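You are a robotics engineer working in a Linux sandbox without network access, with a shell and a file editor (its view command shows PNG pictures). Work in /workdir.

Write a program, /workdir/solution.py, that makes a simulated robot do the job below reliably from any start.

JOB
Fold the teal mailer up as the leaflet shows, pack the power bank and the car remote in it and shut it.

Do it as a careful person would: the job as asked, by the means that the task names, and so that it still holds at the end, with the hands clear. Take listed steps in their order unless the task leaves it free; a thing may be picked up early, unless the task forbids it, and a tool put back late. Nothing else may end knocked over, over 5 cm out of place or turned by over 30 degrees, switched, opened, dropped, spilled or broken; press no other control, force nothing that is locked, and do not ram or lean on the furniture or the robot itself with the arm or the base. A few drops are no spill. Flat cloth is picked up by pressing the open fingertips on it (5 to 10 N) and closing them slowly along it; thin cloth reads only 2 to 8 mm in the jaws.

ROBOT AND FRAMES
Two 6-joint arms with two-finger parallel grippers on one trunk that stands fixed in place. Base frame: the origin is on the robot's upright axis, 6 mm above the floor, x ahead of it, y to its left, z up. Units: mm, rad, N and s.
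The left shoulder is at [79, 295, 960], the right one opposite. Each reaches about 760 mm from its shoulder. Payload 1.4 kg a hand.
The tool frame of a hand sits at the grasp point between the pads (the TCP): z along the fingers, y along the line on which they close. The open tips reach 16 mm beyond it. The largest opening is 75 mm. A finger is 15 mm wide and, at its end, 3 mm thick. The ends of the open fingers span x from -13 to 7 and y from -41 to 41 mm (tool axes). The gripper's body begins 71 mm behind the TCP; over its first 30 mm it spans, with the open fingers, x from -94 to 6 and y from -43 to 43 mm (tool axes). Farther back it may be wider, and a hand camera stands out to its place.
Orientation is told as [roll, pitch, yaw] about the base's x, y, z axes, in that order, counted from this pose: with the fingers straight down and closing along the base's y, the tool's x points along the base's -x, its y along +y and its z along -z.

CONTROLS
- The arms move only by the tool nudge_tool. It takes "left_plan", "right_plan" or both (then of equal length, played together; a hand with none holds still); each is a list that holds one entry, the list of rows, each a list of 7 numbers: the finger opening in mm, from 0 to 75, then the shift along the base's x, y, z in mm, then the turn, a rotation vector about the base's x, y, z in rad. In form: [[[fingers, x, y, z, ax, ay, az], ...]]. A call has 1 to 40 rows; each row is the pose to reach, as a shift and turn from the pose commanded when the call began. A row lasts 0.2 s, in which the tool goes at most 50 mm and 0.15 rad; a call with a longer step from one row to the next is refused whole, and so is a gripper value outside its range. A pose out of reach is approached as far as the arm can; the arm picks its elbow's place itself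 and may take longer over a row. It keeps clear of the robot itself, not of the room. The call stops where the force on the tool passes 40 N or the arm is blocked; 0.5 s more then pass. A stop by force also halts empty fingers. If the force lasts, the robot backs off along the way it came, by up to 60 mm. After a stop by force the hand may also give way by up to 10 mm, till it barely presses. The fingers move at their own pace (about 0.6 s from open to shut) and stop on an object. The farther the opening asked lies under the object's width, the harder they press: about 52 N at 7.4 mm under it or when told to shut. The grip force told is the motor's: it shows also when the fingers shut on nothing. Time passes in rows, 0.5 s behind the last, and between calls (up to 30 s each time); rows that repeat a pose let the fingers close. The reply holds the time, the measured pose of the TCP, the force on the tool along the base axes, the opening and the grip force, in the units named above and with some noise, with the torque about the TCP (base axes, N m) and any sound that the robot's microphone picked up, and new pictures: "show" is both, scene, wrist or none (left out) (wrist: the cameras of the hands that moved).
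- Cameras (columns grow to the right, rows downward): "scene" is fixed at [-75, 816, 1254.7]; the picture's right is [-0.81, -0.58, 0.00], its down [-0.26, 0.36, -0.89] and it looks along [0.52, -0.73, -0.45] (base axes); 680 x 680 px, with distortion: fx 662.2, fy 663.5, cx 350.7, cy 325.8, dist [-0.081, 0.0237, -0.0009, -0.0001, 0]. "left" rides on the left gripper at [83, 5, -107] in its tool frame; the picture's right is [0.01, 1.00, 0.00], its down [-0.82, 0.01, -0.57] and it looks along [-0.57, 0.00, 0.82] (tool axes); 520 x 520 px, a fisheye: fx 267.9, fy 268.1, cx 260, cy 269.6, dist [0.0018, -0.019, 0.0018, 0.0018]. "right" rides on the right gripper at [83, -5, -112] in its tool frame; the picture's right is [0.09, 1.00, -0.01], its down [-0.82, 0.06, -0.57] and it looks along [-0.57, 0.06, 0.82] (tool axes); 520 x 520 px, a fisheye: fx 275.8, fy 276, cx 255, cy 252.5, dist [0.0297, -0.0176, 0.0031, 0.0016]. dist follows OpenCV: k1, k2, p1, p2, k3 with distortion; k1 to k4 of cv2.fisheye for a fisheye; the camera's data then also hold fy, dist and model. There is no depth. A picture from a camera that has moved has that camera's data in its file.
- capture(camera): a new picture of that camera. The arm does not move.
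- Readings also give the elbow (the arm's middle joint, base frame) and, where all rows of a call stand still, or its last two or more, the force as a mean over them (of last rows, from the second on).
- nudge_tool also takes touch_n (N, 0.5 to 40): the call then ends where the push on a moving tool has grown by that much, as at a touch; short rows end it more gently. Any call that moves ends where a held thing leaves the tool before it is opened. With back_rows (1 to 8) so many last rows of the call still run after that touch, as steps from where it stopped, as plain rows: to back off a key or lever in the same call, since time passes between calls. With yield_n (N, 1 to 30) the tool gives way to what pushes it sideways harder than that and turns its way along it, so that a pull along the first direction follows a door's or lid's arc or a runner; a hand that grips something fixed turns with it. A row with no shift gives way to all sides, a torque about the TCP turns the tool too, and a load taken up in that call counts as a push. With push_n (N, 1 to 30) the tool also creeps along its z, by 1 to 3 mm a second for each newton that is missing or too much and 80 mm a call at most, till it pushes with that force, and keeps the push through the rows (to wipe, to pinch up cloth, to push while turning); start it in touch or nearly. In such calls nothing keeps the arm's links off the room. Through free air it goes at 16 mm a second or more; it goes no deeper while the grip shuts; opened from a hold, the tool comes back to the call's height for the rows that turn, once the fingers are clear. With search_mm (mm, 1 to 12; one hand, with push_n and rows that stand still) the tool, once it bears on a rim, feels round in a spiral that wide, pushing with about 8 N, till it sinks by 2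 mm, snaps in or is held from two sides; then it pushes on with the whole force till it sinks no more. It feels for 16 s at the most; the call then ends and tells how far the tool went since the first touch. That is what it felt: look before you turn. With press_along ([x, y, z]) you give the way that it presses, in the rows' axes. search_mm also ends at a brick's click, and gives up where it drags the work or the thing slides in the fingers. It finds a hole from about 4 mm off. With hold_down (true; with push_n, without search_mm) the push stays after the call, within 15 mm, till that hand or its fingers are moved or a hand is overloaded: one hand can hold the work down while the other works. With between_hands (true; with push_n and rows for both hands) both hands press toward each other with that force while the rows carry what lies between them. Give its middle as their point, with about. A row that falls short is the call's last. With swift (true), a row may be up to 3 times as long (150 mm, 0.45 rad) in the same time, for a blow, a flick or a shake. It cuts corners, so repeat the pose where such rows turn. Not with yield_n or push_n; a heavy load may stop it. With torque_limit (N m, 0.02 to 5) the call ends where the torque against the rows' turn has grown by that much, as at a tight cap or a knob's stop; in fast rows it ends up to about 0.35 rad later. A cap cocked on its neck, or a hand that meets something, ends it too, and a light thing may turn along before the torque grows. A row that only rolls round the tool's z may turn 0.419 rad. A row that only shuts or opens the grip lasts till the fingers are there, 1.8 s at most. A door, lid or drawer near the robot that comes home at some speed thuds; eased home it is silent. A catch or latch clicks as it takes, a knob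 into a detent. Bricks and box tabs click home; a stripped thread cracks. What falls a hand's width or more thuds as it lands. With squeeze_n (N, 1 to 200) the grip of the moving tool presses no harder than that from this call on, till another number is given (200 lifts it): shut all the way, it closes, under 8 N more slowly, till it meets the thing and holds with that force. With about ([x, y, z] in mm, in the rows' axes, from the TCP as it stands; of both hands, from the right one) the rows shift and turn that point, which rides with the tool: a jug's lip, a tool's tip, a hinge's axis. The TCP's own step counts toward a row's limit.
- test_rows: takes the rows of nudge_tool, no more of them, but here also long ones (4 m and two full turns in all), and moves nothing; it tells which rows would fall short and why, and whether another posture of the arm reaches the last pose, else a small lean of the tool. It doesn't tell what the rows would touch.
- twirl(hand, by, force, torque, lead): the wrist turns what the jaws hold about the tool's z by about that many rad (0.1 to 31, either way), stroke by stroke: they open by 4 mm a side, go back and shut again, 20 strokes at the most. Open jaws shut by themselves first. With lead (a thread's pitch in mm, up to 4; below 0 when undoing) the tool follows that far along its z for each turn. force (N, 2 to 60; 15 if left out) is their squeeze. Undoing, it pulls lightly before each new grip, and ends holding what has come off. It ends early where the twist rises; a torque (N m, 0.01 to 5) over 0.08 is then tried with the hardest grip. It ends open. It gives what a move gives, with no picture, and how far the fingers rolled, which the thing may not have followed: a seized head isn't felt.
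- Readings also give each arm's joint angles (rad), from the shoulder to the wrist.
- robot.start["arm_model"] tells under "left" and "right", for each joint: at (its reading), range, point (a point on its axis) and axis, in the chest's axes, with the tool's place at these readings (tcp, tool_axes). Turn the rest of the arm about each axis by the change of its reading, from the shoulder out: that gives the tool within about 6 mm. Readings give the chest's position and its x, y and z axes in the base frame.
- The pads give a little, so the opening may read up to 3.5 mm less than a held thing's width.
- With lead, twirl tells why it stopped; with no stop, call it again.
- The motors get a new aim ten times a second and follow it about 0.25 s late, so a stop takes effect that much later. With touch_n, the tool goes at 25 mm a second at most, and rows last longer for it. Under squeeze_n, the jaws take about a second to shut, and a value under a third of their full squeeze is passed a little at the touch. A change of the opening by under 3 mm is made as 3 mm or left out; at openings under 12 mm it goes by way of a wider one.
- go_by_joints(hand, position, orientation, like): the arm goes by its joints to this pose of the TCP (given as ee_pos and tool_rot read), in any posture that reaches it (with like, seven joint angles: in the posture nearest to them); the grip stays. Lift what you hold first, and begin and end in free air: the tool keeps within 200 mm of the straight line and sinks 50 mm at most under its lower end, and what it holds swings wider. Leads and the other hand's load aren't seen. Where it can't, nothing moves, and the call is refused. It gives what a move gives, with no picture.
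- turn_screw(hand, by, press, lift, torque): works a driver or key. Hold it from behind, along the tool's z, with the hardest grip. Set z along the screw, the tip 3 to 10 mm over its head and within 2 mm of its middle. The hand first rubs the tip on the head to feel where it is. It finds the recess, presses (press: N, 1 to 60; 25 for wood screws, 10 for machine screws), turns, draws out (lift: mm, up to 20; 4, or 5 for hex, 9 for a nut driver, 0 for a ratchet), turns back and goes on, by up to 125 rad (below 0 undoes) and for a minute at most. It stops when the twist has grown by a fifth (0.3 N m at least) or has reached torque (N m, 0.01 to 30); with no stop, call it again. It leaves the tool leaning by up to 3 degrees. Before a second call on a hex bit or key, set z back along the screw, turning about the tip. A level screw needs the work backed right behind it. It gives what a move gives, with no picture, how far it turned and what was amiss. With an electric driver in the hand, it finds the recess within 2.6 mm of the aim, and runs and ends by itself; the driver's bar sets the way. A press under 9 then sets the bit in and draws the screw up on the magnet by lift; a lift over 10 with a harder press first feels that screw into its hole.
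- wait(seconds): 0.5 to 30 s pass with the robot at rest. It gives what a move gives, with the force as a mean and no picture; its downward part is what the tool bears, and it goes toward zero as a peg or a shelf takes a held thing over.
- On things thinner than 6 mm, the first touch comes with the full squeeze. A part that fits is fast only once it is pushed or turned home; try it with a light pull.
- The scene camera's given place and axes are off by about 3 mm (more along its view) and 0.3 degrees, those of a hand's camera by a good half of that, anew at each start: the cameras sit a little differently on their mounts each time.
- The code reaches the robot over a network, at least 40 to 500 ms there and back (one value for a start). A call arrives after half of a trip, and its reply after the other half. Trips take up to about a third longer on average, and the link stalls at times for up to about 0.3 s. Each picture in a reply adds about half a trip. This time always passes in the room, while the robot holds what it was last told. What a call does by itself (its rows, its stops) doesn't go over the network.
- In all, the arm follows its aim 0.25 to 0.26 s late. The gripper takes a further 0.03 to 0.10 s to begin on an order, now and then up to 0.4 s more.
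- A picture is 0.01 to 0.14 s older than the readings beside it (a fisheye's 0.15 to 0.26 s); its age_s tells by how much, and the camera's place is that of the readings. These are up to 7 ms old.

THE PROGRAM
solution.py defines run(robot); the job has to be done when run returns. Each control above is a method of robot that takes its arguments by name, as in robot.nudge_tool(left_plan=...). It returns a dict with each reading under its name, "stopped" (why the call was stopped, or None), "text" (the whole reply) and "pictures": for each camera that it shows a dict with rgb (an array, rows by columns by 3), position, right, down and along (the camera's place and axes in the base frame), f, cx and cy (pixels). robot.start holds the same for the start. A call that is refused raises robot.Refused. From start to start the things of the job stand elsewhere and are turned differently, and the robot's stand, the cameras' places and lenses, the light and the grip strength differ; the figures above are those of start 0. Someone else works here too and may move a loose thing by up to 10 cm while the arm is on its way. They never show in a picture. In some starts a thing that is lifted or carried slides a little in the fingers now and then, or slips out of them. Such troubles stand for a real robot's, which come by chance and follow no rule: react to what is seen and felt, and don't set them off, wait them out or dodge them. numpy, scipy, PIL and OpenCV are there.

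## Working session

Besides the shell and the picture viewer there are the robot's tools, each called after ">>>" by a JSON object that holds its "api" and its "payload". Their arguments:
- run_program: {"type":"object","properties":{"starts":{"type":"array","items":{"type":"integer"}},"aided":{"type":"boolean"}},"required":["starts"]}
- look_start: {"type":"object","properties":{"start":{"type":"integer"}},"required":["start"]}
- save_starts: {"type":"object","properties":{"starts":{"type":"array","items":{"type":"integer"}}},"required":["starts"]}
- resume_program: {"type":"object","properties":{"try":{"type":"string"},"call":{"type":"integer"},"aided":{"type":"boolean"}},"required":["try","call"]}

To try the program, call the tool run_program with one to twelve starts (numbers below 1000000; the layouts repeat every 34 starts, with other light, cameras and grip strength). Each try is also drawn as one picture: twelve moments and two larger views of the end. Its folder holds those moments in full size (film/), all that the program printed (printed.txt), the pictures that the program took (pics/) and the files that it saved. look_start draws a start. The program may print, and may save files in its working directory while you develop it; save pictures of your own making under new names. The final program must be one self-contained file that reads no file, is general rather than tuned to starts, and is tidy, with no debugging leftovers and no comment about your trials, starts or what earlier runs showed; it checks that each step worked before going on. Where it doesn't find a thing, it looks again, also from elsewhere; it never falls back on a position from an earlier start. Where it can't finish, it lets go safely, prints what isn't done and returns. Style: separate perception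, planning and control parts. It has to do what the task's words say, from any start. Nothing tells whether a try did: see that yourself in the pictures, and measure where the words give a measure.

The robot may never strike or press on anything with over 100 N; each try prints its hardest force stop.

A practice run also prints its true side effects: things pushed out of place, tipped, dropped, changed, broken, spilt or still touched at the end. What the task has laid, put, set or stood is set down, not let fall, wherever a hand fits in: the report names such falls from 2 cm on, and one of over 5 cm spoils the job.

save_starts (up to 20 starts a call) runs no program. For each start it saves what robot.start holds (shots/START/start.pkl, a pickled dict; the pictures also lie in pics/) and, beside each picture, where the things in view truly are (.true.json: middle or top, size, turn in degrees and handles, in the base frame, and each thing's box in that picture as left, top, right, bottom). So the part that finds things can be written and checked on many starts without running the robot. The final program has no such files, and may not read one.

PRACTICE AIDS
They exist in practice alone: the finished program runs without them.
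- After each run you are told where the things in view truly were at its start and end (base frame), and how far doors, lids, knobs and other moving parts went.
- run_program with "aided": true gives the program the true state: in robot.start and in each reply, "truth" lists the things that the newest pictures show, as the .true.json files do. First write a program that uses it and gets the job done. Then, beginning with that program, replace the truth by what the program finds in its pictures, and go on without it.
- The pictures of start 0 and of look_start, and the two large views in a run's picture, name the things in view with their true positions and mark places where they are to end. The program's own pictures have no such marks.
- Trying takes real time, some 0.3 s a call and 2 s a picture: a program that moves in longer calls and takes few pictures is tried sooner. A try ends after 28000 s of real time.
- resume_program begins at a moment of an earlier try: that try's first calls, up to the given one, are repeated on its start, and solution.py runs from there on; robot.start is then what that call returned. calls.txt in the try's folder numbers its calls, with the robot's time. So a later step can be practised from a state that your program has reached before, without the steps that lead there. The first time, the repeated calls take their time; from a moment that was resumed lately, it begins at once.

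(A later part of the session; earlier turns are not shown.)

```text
truly, at the end (base frame, mm): teal mailer middle [424.0, 17.0, 736.0], turned -89.0 degrees; teal mailer left wall top middle [423.0, 103.0, 794.0], turned to 82.0 degrees (shut 90.0, open 0.0); teal mailer left outer wall middle [423.0, 106.0, 765.0], turned to 89.6 degrees (shut 90.0, open 0.0); teal mailer left inner wall middle [423.0, 99.0, 766.0], turned to 97.3 degrees (shut 90.0, open 0.0); teal mailer right wall top middle [426.0, -68.0, 795.0], turned to 79.2 degrees (shut 90.0, open 0.0); teal mailer right outer wall middle [426.0, -71.0, 765.0], turned to 89.6 degrees (shut 90.0, open 0.0); teal mailer right inner wall middle [426.0, -64.0, 767.0], turned to 99.9 degrees (shut 90.0, open 0.0); teal mailer lid middle [425.0, 17.0, 792.0], turned to 91.3 degrees (shut 90.0, open 0.0); teal mailer front wall middle [371.0, 16.0, 765.0], turned to 89.1 degrees (shut 90.0, open 0.0); teal mailer back wall middle [476.0, 18.0, 765.0], turned to 91.3 degrees (shut 90.0, open 0.0)
truly, parts that move: teal mailer left inner wall turns from 90 (shut) to 0 (open) degrees: 0 at the start, 0 to 111.7 on the way, 97.3 at the end; teal mailer left wall top turns from 90 (shut) to 0 (open) degrees: 0 at the start, 0 to 98.1 on the way, 82 at the end; teal mailer left outer wall turns from 90 (shut) to 0 (open) degrees: -0 at the start, -0 to 90.6 on the way, 89.6 at the end; teal mailer right lid wing turns from 90 (shut) to 0 (open) degrees: 0 at the start, -13.3 to 172 on the way, 92.5 at the end; teal mailer right back ear turns from 90 (shut) to 0 (open) degrees: 0 at the start, -44.5 to 166.1 on the way, 89.5 at the end; teal mailer right inner wall turns from 90 (shut) to 0 (open) degrees: 0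 at the start, 0 to 111.2 on the way, 99.9 at the end; teal mailer left back ear turns from 90 (shut) to 0 (open) degrees: 0 at the start, -44.5 to 168.1 on the way, 89.5 at the end; teal mailer right wall top turns from 90 (shut) to 0 (open) degrees: 0 at the start, 0 to 98.2 on the way, 79.2 at the end
The mailer is folded, packed and shut.

start 231570: the program ran to its end; ended at 855 s after 394 calls; force stops 0; side effects: none; picture: runs/097_start231570/film.png
truly, at the start (base frame, mm): teal mailer middle [313.0, 40.0, 737.0], turned -96.0 degrees; power bank middle [409.0, -264.0, 743.0], turned -106.0 degrees; teal mailer inside top [317.0, 40.0, 738.0], turned -96.0 degrees; car remote middle [449.0, 328.0, 743.0], turned -91.0 degrees; teal mailer right outer wall middle [300.0, -77.0, 737.0], turned to -0.0 degrees (shut 90.0, open 0.0); teal mailer right wall top middle [297.0, -109.0, 737.0], turned to 0.0 degrees (shut 90.0, open 0.0); teal mailer right back ear middle [381.0, -75.0, 737.0], turned to 0.0 degrees (shut 90.0, open 0.0); teal mailer right inner wall middle [293.0, -140.0, 737.0], turned to 0.0 degrees (shut 90.0, open 0.0); teal mailer right front ear middle [222.0, -58.0, 737.0], turned to -0.0 degrees (shut 90.0, open 0.0); teal mailer back wall middle [394.0, 32.0, 737.0], turned to -0.0 degrees (shut 90.0, open 0.0); teal mailer right lid wing middle [463.0, -74.0, 737.0], turned to 0.0 degrees (shut 90.0, open 0.0); teal mailer front wall middle [232.0, 49.0, 737.0], turned to 0.0 degrees (shut 90.0, open 0.0); teal mailer lid middle [473.0, 23.0, 737.0], turned to -0.0 degrees (shut 90.0, open 0.0); teal mailer left back ear middle [404.0, 139.0, 737.0], turned to 0.0 degrees (shut 90.0, open 0.0); teal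 mailer left outer wall middle [325.0, 157.0, 737.0], turned to -0.0 degrees (shut 90.0, open 0.0); teal mailer tuck flap middle [549.0, 15.0, 737.0], turned to -0.0 degrees (shut 90.0, open 0.0)
truly, at the end (base frame, mm): teal mailer middle [426.0, -15.0, 737.0], turned -102.0 degrees; teal mailer right wall top middle [409.0, -99.0, 796.0], turned to 80.7 degrees (shut 90.0, open 0.0); teal mailer right outer wall middle [408.0, -102.0, 766.0], turned to 89.6 degrees (shut 90.0, open 0.0); teal mailer right inner wall middle [409.0, -95.0, 768.0], turned to 98.5 degrees (shut 90.0, open 0.0); teal mailer left wall top middle [443.0, 68.0, 796.0], turned to 79.1 degrees (shut 90.0, open 0.0); teal mailer left outer wall middle [444.0, 72.0, 766.0], turned to 89.6 degrees (shut 90.0, open 0.0); teal mailer left inner wall middle [442.0, 65.0, 768.0], turned to 100.0 degrees (shut 90.0, open 0.0); teal mailer lid middle [426.0, -15.0, 793.0], turned to 91.3 degrees (shut 90.0, open 0.0); teal mailer front wall middle [374.0, -4.0, 766.0], turned to 89.1 degrees (shut 90.0, open 0.0)
truly, parts that move: teal mailer right outer wall turns from 90 (shut) to 0 (open) degrees: -0 at the start, -0 to 90.5 on the way, 89.6 at the end; teal mailer right wall top turns from 90 (shut) to 0 (open) degrees: 0 at the start, 0 to 98.3 on the way, 80.7 at the end; teal mailer right back ear turns from 90 (shut) to 0 (open) degrees: 0 at the start, -45.7 to 155.7 on the way, 89.5 at the end; teal mailer right inner wall turns from 90 (shut) to 0 (open) degrees: 0 at the start, 0 to 111.2 on the way, 98.5 at the end; teal mailer right front ear turns from 90 (shut) to 0 (open) degrees: -0 at the start, -56 to 158.6 on the way, 89.5 at the end; teal mailer back wall turns from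 90 (shut) to 0 (open) degrees: -0 at the start, -0 to 152.6 on the way, 91.3 at the end; teal mailer right lid wing turns from 90 (shut) to 0 (open) degrees: 0 at the start, -8.6 to 172 on the way, 90.5 at the end; teal mailer front wall turns from 90 (shut) to 0 (open) degrees: 0 at the start, 0 to 154.4 on the way, 89.1 at the end
The mailer is folded, packed and shut.

start 205791: the program ran to its end; ended at 907 s after 432 calls; force stops 0; side effects: none; picture: runs/097_start205791/film.png
truly, at the start (base frame, mm): teal mailer middle [483.0, 145.0, 732.0], turned 169.0 degrees; power bank middle [454.0, 348.0, 739.0], turned 74.0 degrees; teal mailer inside top [482.0, 141.0, 734.0], turned 169.0 degrees; car remote middle [379.0, -298.0, 739.0], turned -83.0 degrees; teal mailer right lid wing middle [356.0, 4.0, 732.0], turned to 0.0 degrees (shut 90.0, open 0.0); teal mailer tuck flap middle [439.0, -89.0, 732.0], turned to -0.0 degrees (shut 90.0, open 0.0); teal mailer right back ear middle [362.0, 86.0, 732.0], turned to 0.0 degrees (shut 90.0, open 0.0); teal mailer lid middle [453.0, -14.0, 732.0], turned to -0.0 degrees (shut 90.0, open 0.0); teal mailer back wall middle [468.0, 64.0, 732.0], turned to -0.0 degrees (shut 90.0, open 0.0); teal mailer right inner wall middle [304.0, 178.0, 732.0], turned to -0.0 degrees (shut 90.0, open 0.0); teal mailer right wall top middle [335.0, 172.0, 732.0], turned to -0.0 degrees (shut 90.0, open 0.0); teal mailer right outer wall middle [367.0, 166.0, 732.0], turned to -0.0 degrees (shut 90.0, open 0.0); teal mailer left lid wing middle [549.0, -33.0, 732.0], turned to 0.0 degrees (shut 90.0, open 0.0); teal mailer right front ear middle [391.0, 243.0, 732.0], turned to -0.0 degrees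 (shut 90.0, open 0.0); teal mailer left back ear middle [574.0, 46.0, 732.0], turned to 0.0 degrees (shut 90.0, open 0.0)
truly, at the end (base frame, mm): teal mailer middle [413.0, -6.0, 732.0], turned -89.0 degrees; teal mailer right wall top middle [415.0, -91.0, 791.0], turned to 81.2 degrees (shut 90.0, open 0.0); teal mailer left wall top middle [411.0, 80.0, 791.0], turned to 81.2 degrees (shut 90.0, open 0.0); teal mailer right outer wall middle [416.0, -94.0, 761.0], turned to 89.6 degrees (shut 90.0, open 0.0); teal mailer right inner wall middle [415.0, -87.0, 763.0], turned to 98.0 degrees (shut 90.0, open 0.0); teal mailer left outer wall middle [411.0, 83.0, 761.0], turned to 89.6 degrees (shut 90.0, open 0.0); teal mailer left inner wall middle [411.0, 76.0, 763.0], turned to 98.0 degrees (shut 90.0, open 0.0); teal mailer front wall middle [360.0, -7.0, 761.0], turned to 89.1 degrees (shut 90.0, open 0.0); teal mailer tuck flap middle [363.0, -7.0, 760.0], turned to 88.3 degrees (shut 90.0, open 0.0); teal mailer lid middle [414.0, -6.0, 788.0], turned to 91.3 degrees (shut 90.0, open 0.0)
truly, parts that move: teal mailer right lid wing turns from 90 (shut) to 0 (open) degrees: 0 at the start, -17.6 to 172 on the way, 94.9 at the end; teal mailer tuck flap turns from 90 (shut) to 0 (open) degrees: -0 at the start, -0 to 138.2 on the way, 88.3 at the end; teal mailer right back ear turns from 90 (shut) to 0 (open) degrees: 0 at the start, -49.5 to 164.4 on the way, 89.5 at the end; teal mailer lid turns from 90 (shut) to 0 (open) degrees: -0 at the start, -16.1 to 91.3 on the way, 91.3 at the end; teal mailer back wall turns from 90 (shut) to 0 (open) degrees: -0 at the start, -0 to 153.8 on the way, 91.3 at the end; teal mailer right inner wall turns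 from 90 (shut) to 0 (open) degrees: -0 at the start, -0 to 110 on the way, 98 at the end; teal mailer right wall top turns from 90 (shut) to 0 (open) degrees: -0 at the start, -0 to 98.5 on the way, 81.2 at the end; teal mailer right outer wall turns from 90 (shut) to 0 (open) degrees: -0 at the start, -0 to 90.6 on the way, 89.6 at the end
The mailer is folded, packed and shut.

start 772837: the program ran to its end; ended at 801 s after 424 calls; force stops 0; side effects: none; picture: runs/097_start772837/film.png
truly, at the start (base frame, mm): teal mailer middle [460.0, 21.0, 743.0], turned -62.0 degrees; power bank middle [403.0, -304.0, 751.0], turned -73.0 degrees; teal mailer inside top [463.0, 23.0, 745.0], turned -62.0 degrees; car remote middle [359.0, 314.0, 750.0], turned 103.0 degrees; teal mailer left front ear middle [338.0, 78.0, 743.0], turned to -0.0 degrees (shut 90.0, open 0.0); teal mailer left wall top middle [389.0, 153.0, 743.0], turned to 0.0 degrees (shut 90.0, open 0.0); teal mailer left inner wall middle [374.0, 181.0, 743.0], turned to 0.0 degrees (shut 90.0, open 0.0); teal mailer left outer wall middle [404.0, 124.0, 743.0], turned to -0.0 degrees (shut 90.0, open 0.0); teal mailer right front ear middle [440.0, -112.0, 743.0], turned to -0.0 degrees (shut 90.0, open 0.0); teal mailer front wall middle [388.0, -17.0, 743.0], turned to 0.0 degrees (shut 90.0, open 0.0); teal mailer left back ear middle [480.0, 154.0, 743.0], turned to 0.0 degrees (shut 90.0, open 0.0); teal mailer right outer wall middle [515.0, -83.0, 743.0], turned to -0.0 degrees (shut 90.0, open 0.0); teal mailer right wall top middle [530.0, -112.0, 743.0], turned to 0.0 degrees (shut 90.0, open 0.0); teal mailer back wall middle [532.0, 59.0, 743.0], turned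 to -0.0 degrees (shut 90.0, open 0.0); teal mailer right inner wall middle [545.0, -140.0, 743.0], turned to 0.0 degrees (shut 90.0, open 0.0); teal mailer left lid wing middle [557.0, 183.0, 743.0], turned to 0.0 degrees (shut 90.0, open 0.0)
truly, at the end (base frame, mm): teal mailer middle [417.0, 17.0, 743.0], turned -93.0 degrees; teal mailer left wall top middle [421.0, 102.0, 802.0], turned to 80.3 degrees (shut 90.0, open 0.0); teal mailer left outer wall middle [421.0, 105.0, 773.0], turned to 89.6 degrees (shut 90.0, open 0.0); teal mailer left inner wall middle [421.0, 98.0, 774.0], turned to 98.9 degrees (shut 90.0, open 0.0); teal mailer right wall top middle [413.0, -69.0, 802.0], turned to 80.6 degrees (shut 90.0, open 0.0); teal mailer right outer wall middle [413.0, -72.0, 773.0], turned to 89.6 degrees (shut 90.0, open 0.0); teal mailer right inner wall middle [413.0, -65.0, 774.0], turned to 98.6 degrees (shut 90.0, open 0.0); teal mailer front wall middle [364.0, 19.0, 772.0], turned to 89.1 degrees (shut 90.0, open 0.0); teal mailer lid middle [417.0, 16.0, 799.0], turned to 91.3 degrees (shut 90.0, open 0.0)
truly, parts that move: teal mailer left front ear turns from 90 (shut) to 0 (open) degrees: -0 at the start, -69.9 to 161.2 on the way, 89.5 at the end; teal mailer left wall top turns from 90 (shut) to 0 (open) degrees: 0 at the start, 0 to 99 on the way, 80.3 at the end; teal mailer left inner wall turns from 90 (shut) to 0 (open) degrees: 0 at the start, 0 to 111.1 on the way, 98.9 at the end; teal mailer left outer wall turns from 90 (shut) to 0 (open) degrees: -0 at the start, -0 to 90.6 on the way, 89.6 at the end; teal mailer right front ear turns from 90 (shut) to 0 (open) degrees: -0 at the start, -69.9 to 164.9 on the way, 89.5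 at the end; teal mailer front wall turns from 90 (shut) to 0 (open) degrees: 0 at the start, 0 to 159.8 on the way, 89.1 at the end; teal mailer left back ear turns from 90 (shut) to 0 (open) degrees: 0 at the start, -44.7 to 162.3 on the way, 89.5 at the end; teal mailer right outer wall turns from 90 (shut) to 0 (open) degrees: -0 at the start, -0 to 90.7 on the way, 89.6 at the end
The mailer is folded, packed and shut.

start 222746: the program ran to its end; ended at 810 s after 426 calls; force stops 0; side effects: none; picture: runs/097_start222746/film.png
truly, at the start (base frame, mm): teal mailer middle [392.0, 65.0, 743.0], turned -2.0 degrees; power bank middle [265.0, -281.0, 750.0], turned 162.0 degrees; teal mailer inside top [392.0, 69.0, 745.0], turned -2.0 degrees; car remote middle [344.0, 495.0, 749.0], turned -21.0 degrees; teal mailer left front ear middle [281.0, -12.0, 743.0], turned to -0.0 degrees (shut 90.0, open 0.0); teal mailer left outer wall middle [274.0, 68.0, 743.0], turned to -0.0 degrees (shut 90.0, open 0.0); teal mailer left wall top middle [242.0, 70.0, 743.0], turned to -0.0 degrees (shut 90.0, open 0.0); teal mailer front wall middle [389.0, -17.0, 743.0], turned to 0.0 degrees (shut 90.0, open 0.0); teal mailer left inner wall middle [210.0, 71.0, 743.0], turned to -0.0 degrees (shut 90.0, open 0.0); teal mailer left back ear middle [287.0, 148.0, 743.0], turned to 0.0 degrees (shut 90.0, open 0.0); teal mailer right front ear middle [497.0, -19.0, 743.0], turned to -0.0 degrees (shut 90.0, open 0.0); teal mailer back wall middle [395.0, 146.0, 743.0], turned to -0.0 degrees (shut 90.0, open 0.0); teal mailer right outer wall middle [509.0, 61.0, 743.0], turned to -0.0 degrees (shut 90.0, open 0.0); teal mailer left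 lid wing middle [299.0, 230.0, 743.0], turned to 0.0 degrees (shut 90.0, open 0.0); teal mailer tuck flap middle [400.0, 302.0, 743.0], turned to -0.0 degrees (shut 90.0, open 0.0); teal mailer right wall top middle [542.0, 60.0, 743.0], turned to 0.0 degrees (shut 90.0, open 0.0)
truly, at the end (base frame, mm): teal mailer middle [466.0, 24.0, 743.0], turned -92.0 degrees; teal mailer left wall top middle [469.0, 109.0, 802.0], turned to 83.3 degrees (shut 90.0, open 0.0); teal mailer left outer wall middle [469.0, 112.0, 772.0], turned to 89.6 degrees (shut 90.0, open 0.0); teal mailer left inner wall middle [469.0, 105.0, 773.0], turned to 96.0 degrees (shut 90.0, open 0.0); teal mailer right wall top middle [463.0, -61.0, 802.0], turned to 81.2 degrees (shut 90.0, open 0.0); teal mailer right outer wall middle [463.0, -65.0, 772.0], turned to 89.6 degrees (shut 90.0, open 0.0); teal mailer right inner wall middle [463.0, -58.0, 774.0], turned to 98.0 degrees (shut 90.0, open 0.0); teal mailer front wall middle [413.0, 26.0, 772.0], turned to 89.1 degrees (shut 90.0, open 0.0); teal mailer lid middle [467.0, 24.0, 799.0], turned to 91.3 degrees (shut 90.0, open 0.0)
truly, parts that move: teal mailer left front ear turns from 90 (shut) to 0 (open) degrees: -0 at the start, -68.1 to 164.8 on the way, 89.5 at the end; teal mailer left outer wall turns from 90 (shut) to 0 (open) degrees: -0 at the start, -0 to 90.6 on the way, 89.6 at the end; teal mailer left wall top turns from 90 (shut) to 0 (open) degrees: -0 at the start, -0 to 99.1 on the way, 83.3 at the end; teal mailer front wall turns from 90 (shut) to 0 (open) degrees: 0 at the start, 0 to 159.6 on the way, 89.1 at the end; teal mailer left inner wall turns from 90 (shut) to 0 (open) degrees: -0 at the start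, -0 to 111.6 on the way, 96 at the end; teal mailer left back ear turns from 90 (shut) to 0 (open) degrees: 0 at the start, -41.6 to 163.6 on the way, 89.5 at the end; teal mailer right front ear turns from 90 (shut) to 0 (open) degrees: -0 at the start, -68.1 to 166.9 on the way, 89.5 at the end; teal mailer back wall turns from 90 (shut) to 0 (open) degrees: -0 at the start, -0 to 151.6 on the way, 91.3 at the end
The mailer is folded, packed and shut.

start 430365: the program ran to its end; ended at 814 s after 407 calls; force stops 0; side effects: none; picture: runs/097_start430365/film.png
truly, at the start (base frame, mm): teal mailer middle [452.0, -17.0, 734.0], turned -91.0 degrees; power bank middle [521.0, 287.0, 740.0], turned -98.0 degrees; teal mailer inside top [456.0, -17.0, 735.0], turned -91.0 degrees; car remote middle [495.0, -349.0, 741.0], turned -1.0 degrees; teal mailer right front ear middle [371.0, -124.0, 734.0], turned to -0.0 degrees (shut 90.0, open 0.0); teal mailer front wall middle [371.0, -17.0, 734.0], turned to 0.0 degrees (shut 90.0, open 0.0); teal mailer right outer wall middle [451.0, -135.0, 734.0], turned to -0.0 degrees (shut 90.0, open 0.0); teal mailer right wall top middle [451.0, -167.0, 734.0], turned to 0.0 degrees (shut 90.0, open 0.0); teal mailer right inner wall middle [450.0, -199.0, 734.0], turned to 0.0 degrees (shut 90.0, open 0.0); teal mailer left front ear middle [373.0, 91.0, 734.0], turned to -0.0 degrees (shut 90.0, open 0.0); teal mailer right back ear middle [531.0, -126.0, 734.0], turned to 0.0 degrees (shut 90.0, open 0.0); teal mailer back wall middle [534.0, -18.0, 734.0], turned to -0.0 degrees (shut 90.0, open 0.0); teal mailer left outer wall middle [453.0, 100.0, 734.0], turned to -0.0 degrees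 (shut 90.0, open 0.0); teal mailer left wall top middle [454.0, 132.0, 734.0], turned to 0.0 degrees (shut 90.0, open 0.0); teal mailer right lid wing middle [613.0, -117.0, 734.0], turned to 0.0 degrees (shut 90.0, open 0.0); teal mailer left back ear middle [533.0, 90.0, 734.0], turned to 0.0 degrees (shut 90.0, open 0.0)
truly, at the end (base frame, mm): teal mailer middle [418.0, -7.0, 734.0], turned -92.0 degrees; teal mailer right wall top middle [415.0, -92.0, 792.0], turned to 81.5 degrees (shut 90.0, open 0.0); teal mailer left wall top middle [421.0, 78.0, 792.0], turned to 80.2 degrees (shut 90.0, open 0.0); teal mailer right outer wall middle [415.0, -96.0, 763.0], turned to 89.6 degrees (shut 90.0, open 0.0); teal mailer right inner wall middle [416.0, -89.0, 764.0], turned to 97.8 degrees (shut 90.0, open 0.0); teal mailer left outer wall middle [421.0, 81.0, 763.0], turned to 89.6 degrees (shut 90.0, open 0.0); teal mailer left inner wall middle [421.0, 74.0, 764.0], turned to 99.0 degrees (shut 90.0, open 0.0); teal mailer lid middle [419.0, -7.0, 789.0], turned to 91.3 degrees (shut 90.0, open 0.0); teal mailer front wall middle [365.0, -5.0, 762.0], turned to 89.1 degrees (shut 90.0, open 0.0); teal mailer back wall middle [470.0, -9.0, 763.0], turned to 91.3 degrees (shut 90.0, open 0.0)
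truly, parts that move: teal mailer right front ear turns from 90 (shut) to 0 (open) degrees: -0 at the start, -61.5 to 161.5 on the way, 89.5 at the end; teal mailer front wall turns from 90 (shut) to 0 (open) degrees: 0 at the start, 0 to 156.7 on the way, 89.1 at the end; teal mailer right outer wall turns from 90 (shut) to 0 (open) degrees: -0 at the start, -0 to 90.5 on the way, 89.6 at the end; teal mailer right wall top turns from 90 (shut) to 0 (open) degrees: 0 at the start, 0 to 98 on the way, 81.5 at the end; teal mailer right inner wall turns from 90 (shut) to 0 (open) degrees: 0 at the start, 0 to 111.2 on the way, 97.8 at the end; teal mailer left front ear turns from 90 (shut) to 0 (open) degrees: -0 at the start, -61.5 to 161.1 on the way, 89.5 at the end; teal mailer right back ear turns from 90 (shut) to 0 (open) degrees: 0 at the start, -49.1 to 159.9 on the way, 89.5 at the end; teal mailer back wall turns from 90 (shut) to 0 (open) degrees: -0 at the start, -0 to 153.6 on the way, 91.3 at the end
The mailer is folded, packed and shut.

start 336275: the program ran to its end; ended at 794 s after 392 calls; force stops 0; side effects: none; picture: runs/097_start336275/film.png
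truly, at the start (base frame, mm): teal mailer middle [307.0, 205.0, 735.0], turned 155.0 degrees; power bank middle [358.0, 375.0, 742.0], turned -124.0 degrees; teal mailer inside top [305.0, 202.0, 737.0], turned 155.0 degrees; car remote middle [547.0, -147.0, 742.0], turned -63.0 degrees; teal mailer right front ear middle [243.0, 323.0, 735.0], turned to -0.0 degrees (shut 90.0, open 0.0); teal mailer front wall middle [341.0, 279.0, 735.0], turned to 0.0 degrees (shut 90.0, open 0.0); teal mailer right outer wall middle [200.0, 255.0, 735.0], turned to -0.0 degrees (shut 90.0, open 0.0); teal mailer right wall top middle [171.0, 268.0, 735.0], turned to 0.0 degrees (shut 90.0, open 0.0); teal mailer right inner wall middle [142.0, 282.0, 735.0], turned to 0.0 degrees (shut 90.0, open 0.0); teal mailer left front ear middle [438.0, 232.0, 735.0], turned to -0.0 degrees (shut 90.0, open 0.0); teal mailer right back ear middle [175.0, 178.0, 735.0], turned to 0.0 degrees (shut 90.0, open 0.0); teal mailer back wall middle [272.0, 131.0, 735.0], turned to -0.0 degrees (shut 90.0, open 0.0); teal mailer left outer wall middle [413.0, 156.0, 735.0], turned to -0.0 degrees (shut 90.0, open 0.0); teal mailer left wall top middle [443.0, 142.0, 735.0], turned to 0.0 degrees (shut 90.0, open 0.0); teal mailer left back ear middle [371.0, 87.0, 735.0], turned to 0.0 degrees (shut 90.0, open 0.0); teal mailer right lid wing middle [150.0, 100.0, 735.0], turned to 0.0 degrees (shut 90.0, open 0.0)
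truly, at the end (base frame, mm): teal mailer middle [408.0, -7.0, 735.0], turned -88.0 degrees; teal mailer right wall top middle [411.0, -92.0, 794.0], turned to 79.9 degrees (shut 90.0, open 0.0); teal mailer left wall top middle [405.0, 78.0, 794.0], turned to 80.1 degrees (shut 90.0, open 0.0); teal mailer right outer wall middle [411.0, -95.0, 765.0], turned to 89.6 degrees (shut 90.0, open 0.0); teal mailer right inner wall middle [410.0, -88.0, 766.0], turned to 99.3 degrees (shut 90.0, open 0.0); teal mailer left outer wall middle [405.0, 82.0, 765.0], turned to 89.6 degrees (shut 90.0, open 0.0); teal mailer left inner wall middle [405.0, 75.0, 766.0], turned to 99.1 degrees (shut 90.0, open 0.0); teal mailer front wall middle [355.0, -8.0, 764.0], turned to 89.1 degrees (shut 90.0, open 0.0); teal mailer lid middle [408.0, -7.0, 791.0], turned to 91.3 degrees (shut 90.0, open 0.0)
truly, parts that move: teal mailer right front ear turns from 90 (shut) to 0 (open) degrees: -0 at the start, -48.3 to 160.6 on the way, 89.5 at the end; teal mailer front wall turns from 90 (shut) to 0 (open) degrees: 0 at the start, 0 to 153 on the way, 89.1 at the end; teal mailer right outer wall turns from 90 (shut) to 0 (open) degrees: -0 at the start, -0 to 90.5 on the way, 89.6 at the end; teal mailer right wall top turns from 90 (shut) to 0 (open) degrees: 0 at the start, 0 to 98.2 on the way, 79.9 at the end; teal mailer right inner wall turns from 90 (shut) to 0 (open) degrees: 0 at the start, 0 to 108.9 on the way, 99.3 at the end; teal mailer left front ear turns from 90 (shut) to 0 (open) degrees: -0 at the start, -48.3 to 164.3 on the way, 89.5 at the end; teal mailer right back ear turns from 90 (shut) to 0 (open) degrees: 0 at the start, -44.1 to 158.7 on the way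, 89.4 at the end; teal mailer back wall turns from 90 (shut) to 0 (open) degrees: -0 at the start, -0 to 152.1 on the way, 91.3 at the end
The mailer is folded, packed and shut.

start 27415: the program ran to its end; ended at 779 s after 388 calls; force stops 0; side effects: none; picture: runs/097_start27415/film.png
truly, at the start (base frame, mm): teal mailer middle [402.0, 40.0, 742.0], turned 158.0 degrees; power bank middle [374.0, -301.0, 748.0], turned -148.0 degrees; teal mailer inside top [400.0, 36.0, 743.0], turned 158.0 degrees; car remote middle [405.0, 512.0, 749.0], turned 1.0 degrees; teal mailer lid middle [342.0, -110.0, 742.0], turned to -0.0 degrees (shut 90.0, open 0.0); teal mailer right lid wing middle [251.0, -74.0, 742.0], turned to 0.0 degrees (shut 90.0, open 0.0); teal mailer tuck flap middle [314.0, -181.0, 742.0], turned to -0.0 degrees (shut 90.0, open 0.0); teal mailer right front ear middle [331.0, 154.0, 742.0], turned to -0.0 degrees (shut 90.0, open 0.0); teal mailer back wall middle [372.0, -36.0, 742.0], turned to -0.0 degrees (shut 90.0, open 0.0); teal mailer right wall top middle [263.0, 96.0, 742.0], turned to 0.0 degrees (shut 90.0, open 0.0); teal mailer right inner wall middle [233.0, 107.0, 742.0], turned to 0.0 degrees (shut 90.0, open 0.0); teal mailer right outer wall middle [293.0, 84.0, 742.0], turned to -0.0 degrees (shut 90.0, open 0.0); teal mailer right back ear middle [272.0, 6.0, 742.0], turned to 0.0 degrees (shut 90.0, open 0.0); teal mailer left lid wing middle [433.0, -147.0, 742.0], turned to 0.0 degrees (shut 90.0, open 0.0); teal mailer left back ear middle [472.0, -74.0, 742.0], turned to 0.0 degrees (shut 90.0, open 0.0); teal mailer front wall middle [432.0, 115.0, 742.0], turned to 0.0 degrees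 (shut 90.0, open 0.0)
truly, at the end (base frame, mm): teal mailer middle [415.0, -5.0, 742.0], turned -97.0 degrees; teal mailer right wall top middle [404.0, -89.0, 801.0], turned to 80.0 degrees (shut 90.0, open 0.0); teal mailer right outer wall middle [403.0, -93.0, 771.0], turned to 89.6 degrees (shut 90.0, open 0.0); teal mailer left wall top middle [426.0, 80.0, 801.0], turned to 79.8 degrees (shut 90.0, open 0.0); teal mailer right inner wall middle [404.0, -85.0, 773.0], turned to 99.2 degrees (shut 90.0, open 0.0); teal mailer left outer wall middle [426.0, 83.0, 771.0], turned to 89.6 degrees (shut 90.0, open 0.0); teal mailer left inner wall middle [425.0, 76.0, 773.0], turned to 99.3 degrees (shut 90.0, open 0.0); teal mailer front wall middle [362.0, 2.0, 771.0], turned to 89.1 degrees (shut 90.0, open 0.0); teal mailer lid middle [415.0, -5.0, 798.0], turned to 91.2 degrees (shut 90.0, open 0.0)
truly, parts that move: teal mailer lid turns from 90 (shut) to 0 (open) degrees: -0 at the start, -15.3 to 91.3 on the way, 91.2 at the end; teal mailer right lid wing turns from 90 (shut) to 0 (open) degrees: 0 at the start, -14 to 172 on the way, 91.1 at the end; teal mailer tuck flap turns from 90 (shut) to 0 (open) degrees: -0 at the start, -0 to 134.7 on the way, 88.3 at the end; teal mailer right front ear turns from 90 (shut) to 0 (open) degrees: -0 at the start, -69.7 to 162 on the way, 89.5 at the end; teal mailer back wall turns from 90 (shut) to 0 (open) degrees: -0 at the start, -0 to 152.5 on the way, 91.3 at the end; teal mailer right wall top turns from 90 (shut) to 0 (open) degrees: 0 at the start, 0 to 98.6 on the way, 80 at the end; teal mailer right inner wall turns from 90 (shut) to 0 (open) degrees: 0 at the start, 0 to 111 on the way, 99.2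 at the end; teal mailer right outer wall turns from 90 (shut) to 0 (open) degrees: -0 at the start, -0 to 90.5 on the way, 89.6 at the end
The mailer is folded, packed and shut.

start 405793: the program ran to its end; ended at 902 s after 399 calls; force stops 0; side effects: none; picture: runs/097_start405793/film.png
truly, at the start (base frame, mm): teal mailer middle [375.0, -70.0, 751.0], turned -84.0 degrees; power bank middle [441.0, -447.0, 757.0], turned -145.0 degrees; teal mailer inside top [379.0, -69.0, 752.0], turned -84.0 degrees; car remote middle [339.0, 217.0, 757.0], turned -136.0 degrees; teal mailer left front ear middle [284.0, 29.0, 751.0], turned to -0.0 degrees (shut 90.0, open 0.0); teal mailer left outer wall middle [362.0, 47.0, 751.0], turned to -0.0 degrees (shut 90.0, open 0.0); teal mailer left wall top middle [358.0, 79.0, 751.0], turned to 0.0 degrees (shut 90.0, open 0.0); teal mailer left inner wall middle [355.0, 111.0, 751.0], turned to 0.0 degrees (shut 90.0, open 0.0); teal mailer front wall middle [294.0, -79.0, 751.0], turned to 0.0 degrees (shut 90.0, open 0.0); teal mailer left back ear middle [443.0, 46.0, 751.0], turned to 0.0 degrees (shut 90.0, open 0.0); teal mailer right front ear middle [307.0, -186.0, 751.0], turned to -0.0 degrees (shut 90.0, open 0.0); teal mailer right outer wall middle [388.0, -187.0, 751.0], turned to -0.0 degrees (shut 90.0, open 0.0); teal mailer right wall top middle [392.0, -219.0, 751.0], turned to 0.0 degrees (shut 90.0, open 0.0); teal mailer back wall middle [456.0, -61.0, 751.0], turned to -0.0 degrees (shut 90.0, open 0.0); teal mailer right inner wall middle [395.0, -250.0, 751.0], turned to 0.0 degrees (shut 90.0, open 0.0); teal mailer right back ear middle [467.0, -168.0, 751.0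], turned to 0.0 degrees (shut 90.0, open 0.0)
truly, at the end (base frame, mm): teal mailer middle [411.0, 8.0, 751.0], turned -93.0 degrees; teal mailer left wall top middle [416.0, 93.0, 809.0], turned to 80.1 degrees (shut 90.0, open 0.0); teal mailer right wall top middle [406.0, -77.0, 809.0], turned to 82.4 degrees (shut 90.0, open 0.0); teal mailer left outer wall middle [416.0, 96.0, 780.0], turned to 89.6 degrees (shut 90.0, open 0.0); teal mailer left inner wall middle [416.0, 89.0, 781.0], turned to 99.1 degrees (shut 90.0, open 0.0); teal mailer right outer wall middle [405.0, -81.0, 780.0], turned to 89.6 degrees (shut 90.0, open 0.0); teal mailer right inner wall middle [406.0, -74.0, 781.0], turned to 96.8 degrees (shut 90.0, open 0.0); teal mailer front wall middle [358.0, 11.0, 779.0], turned to 89.1 degrees (shut 90.0, open 0.0); teal mailer tuck flap middle [361.0, 11.0, 778.0], turned to 88.3 degrees (shut 90.0, open 0.0); teal mailer lid middle [411.0, 8.0, 806.0], turned to 91.3 degrees (shut 90.0, open 0.0); teal mailer back wall middle [463.0, 4.0, 780.0], turned to 91.3 degrees (shut 90.0, open 0.0)
truly, parts that move: teal mailer left front ear turns from 90 (shut) to 0 (open) degrees: -0 at the start, -64.3 to 160.3 on the way, 89.5 at the end; teal mailer left outer wall turns from 90 (shut) to 0 (open) degrees: -0 at the start, -0 to 90.5 on the way, 89.6 at the end; teal mailer left wall top turns from 90 (shut) to 0 (open) degrees: 0 at the start, 0 to 98.5 on the way, 80.1 at the end; teal mailer left inner wall turns from 90 (shut) to 0 (open) degrees: 0 at the start, 0 to 111 on the way, 99.1 at the end; teal mailer front wall turns from 90 (shut) to 0 (open) degrees: 0 at the start, 0 to 157.4 on the way, 89.1 at the end; teal mailer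 left back ear turns from 90 (shut) to 0 (open) degrees: 0 at the start, -46.6 to 161.1 on the way, 89.5 at the end; teal mailer right front ear turns from 90 (shut) to 0 (open) degrees: -0 at the start, -64.3 to 163.6 on the way, 89.5 at the end; teal mailer right outer wall turns from 90 (shut) to 0 (open) degrees: -0 at the start, -0 to 90.6 on the way, 89.6 at the end
The mailer is folded, packed and shut.
```

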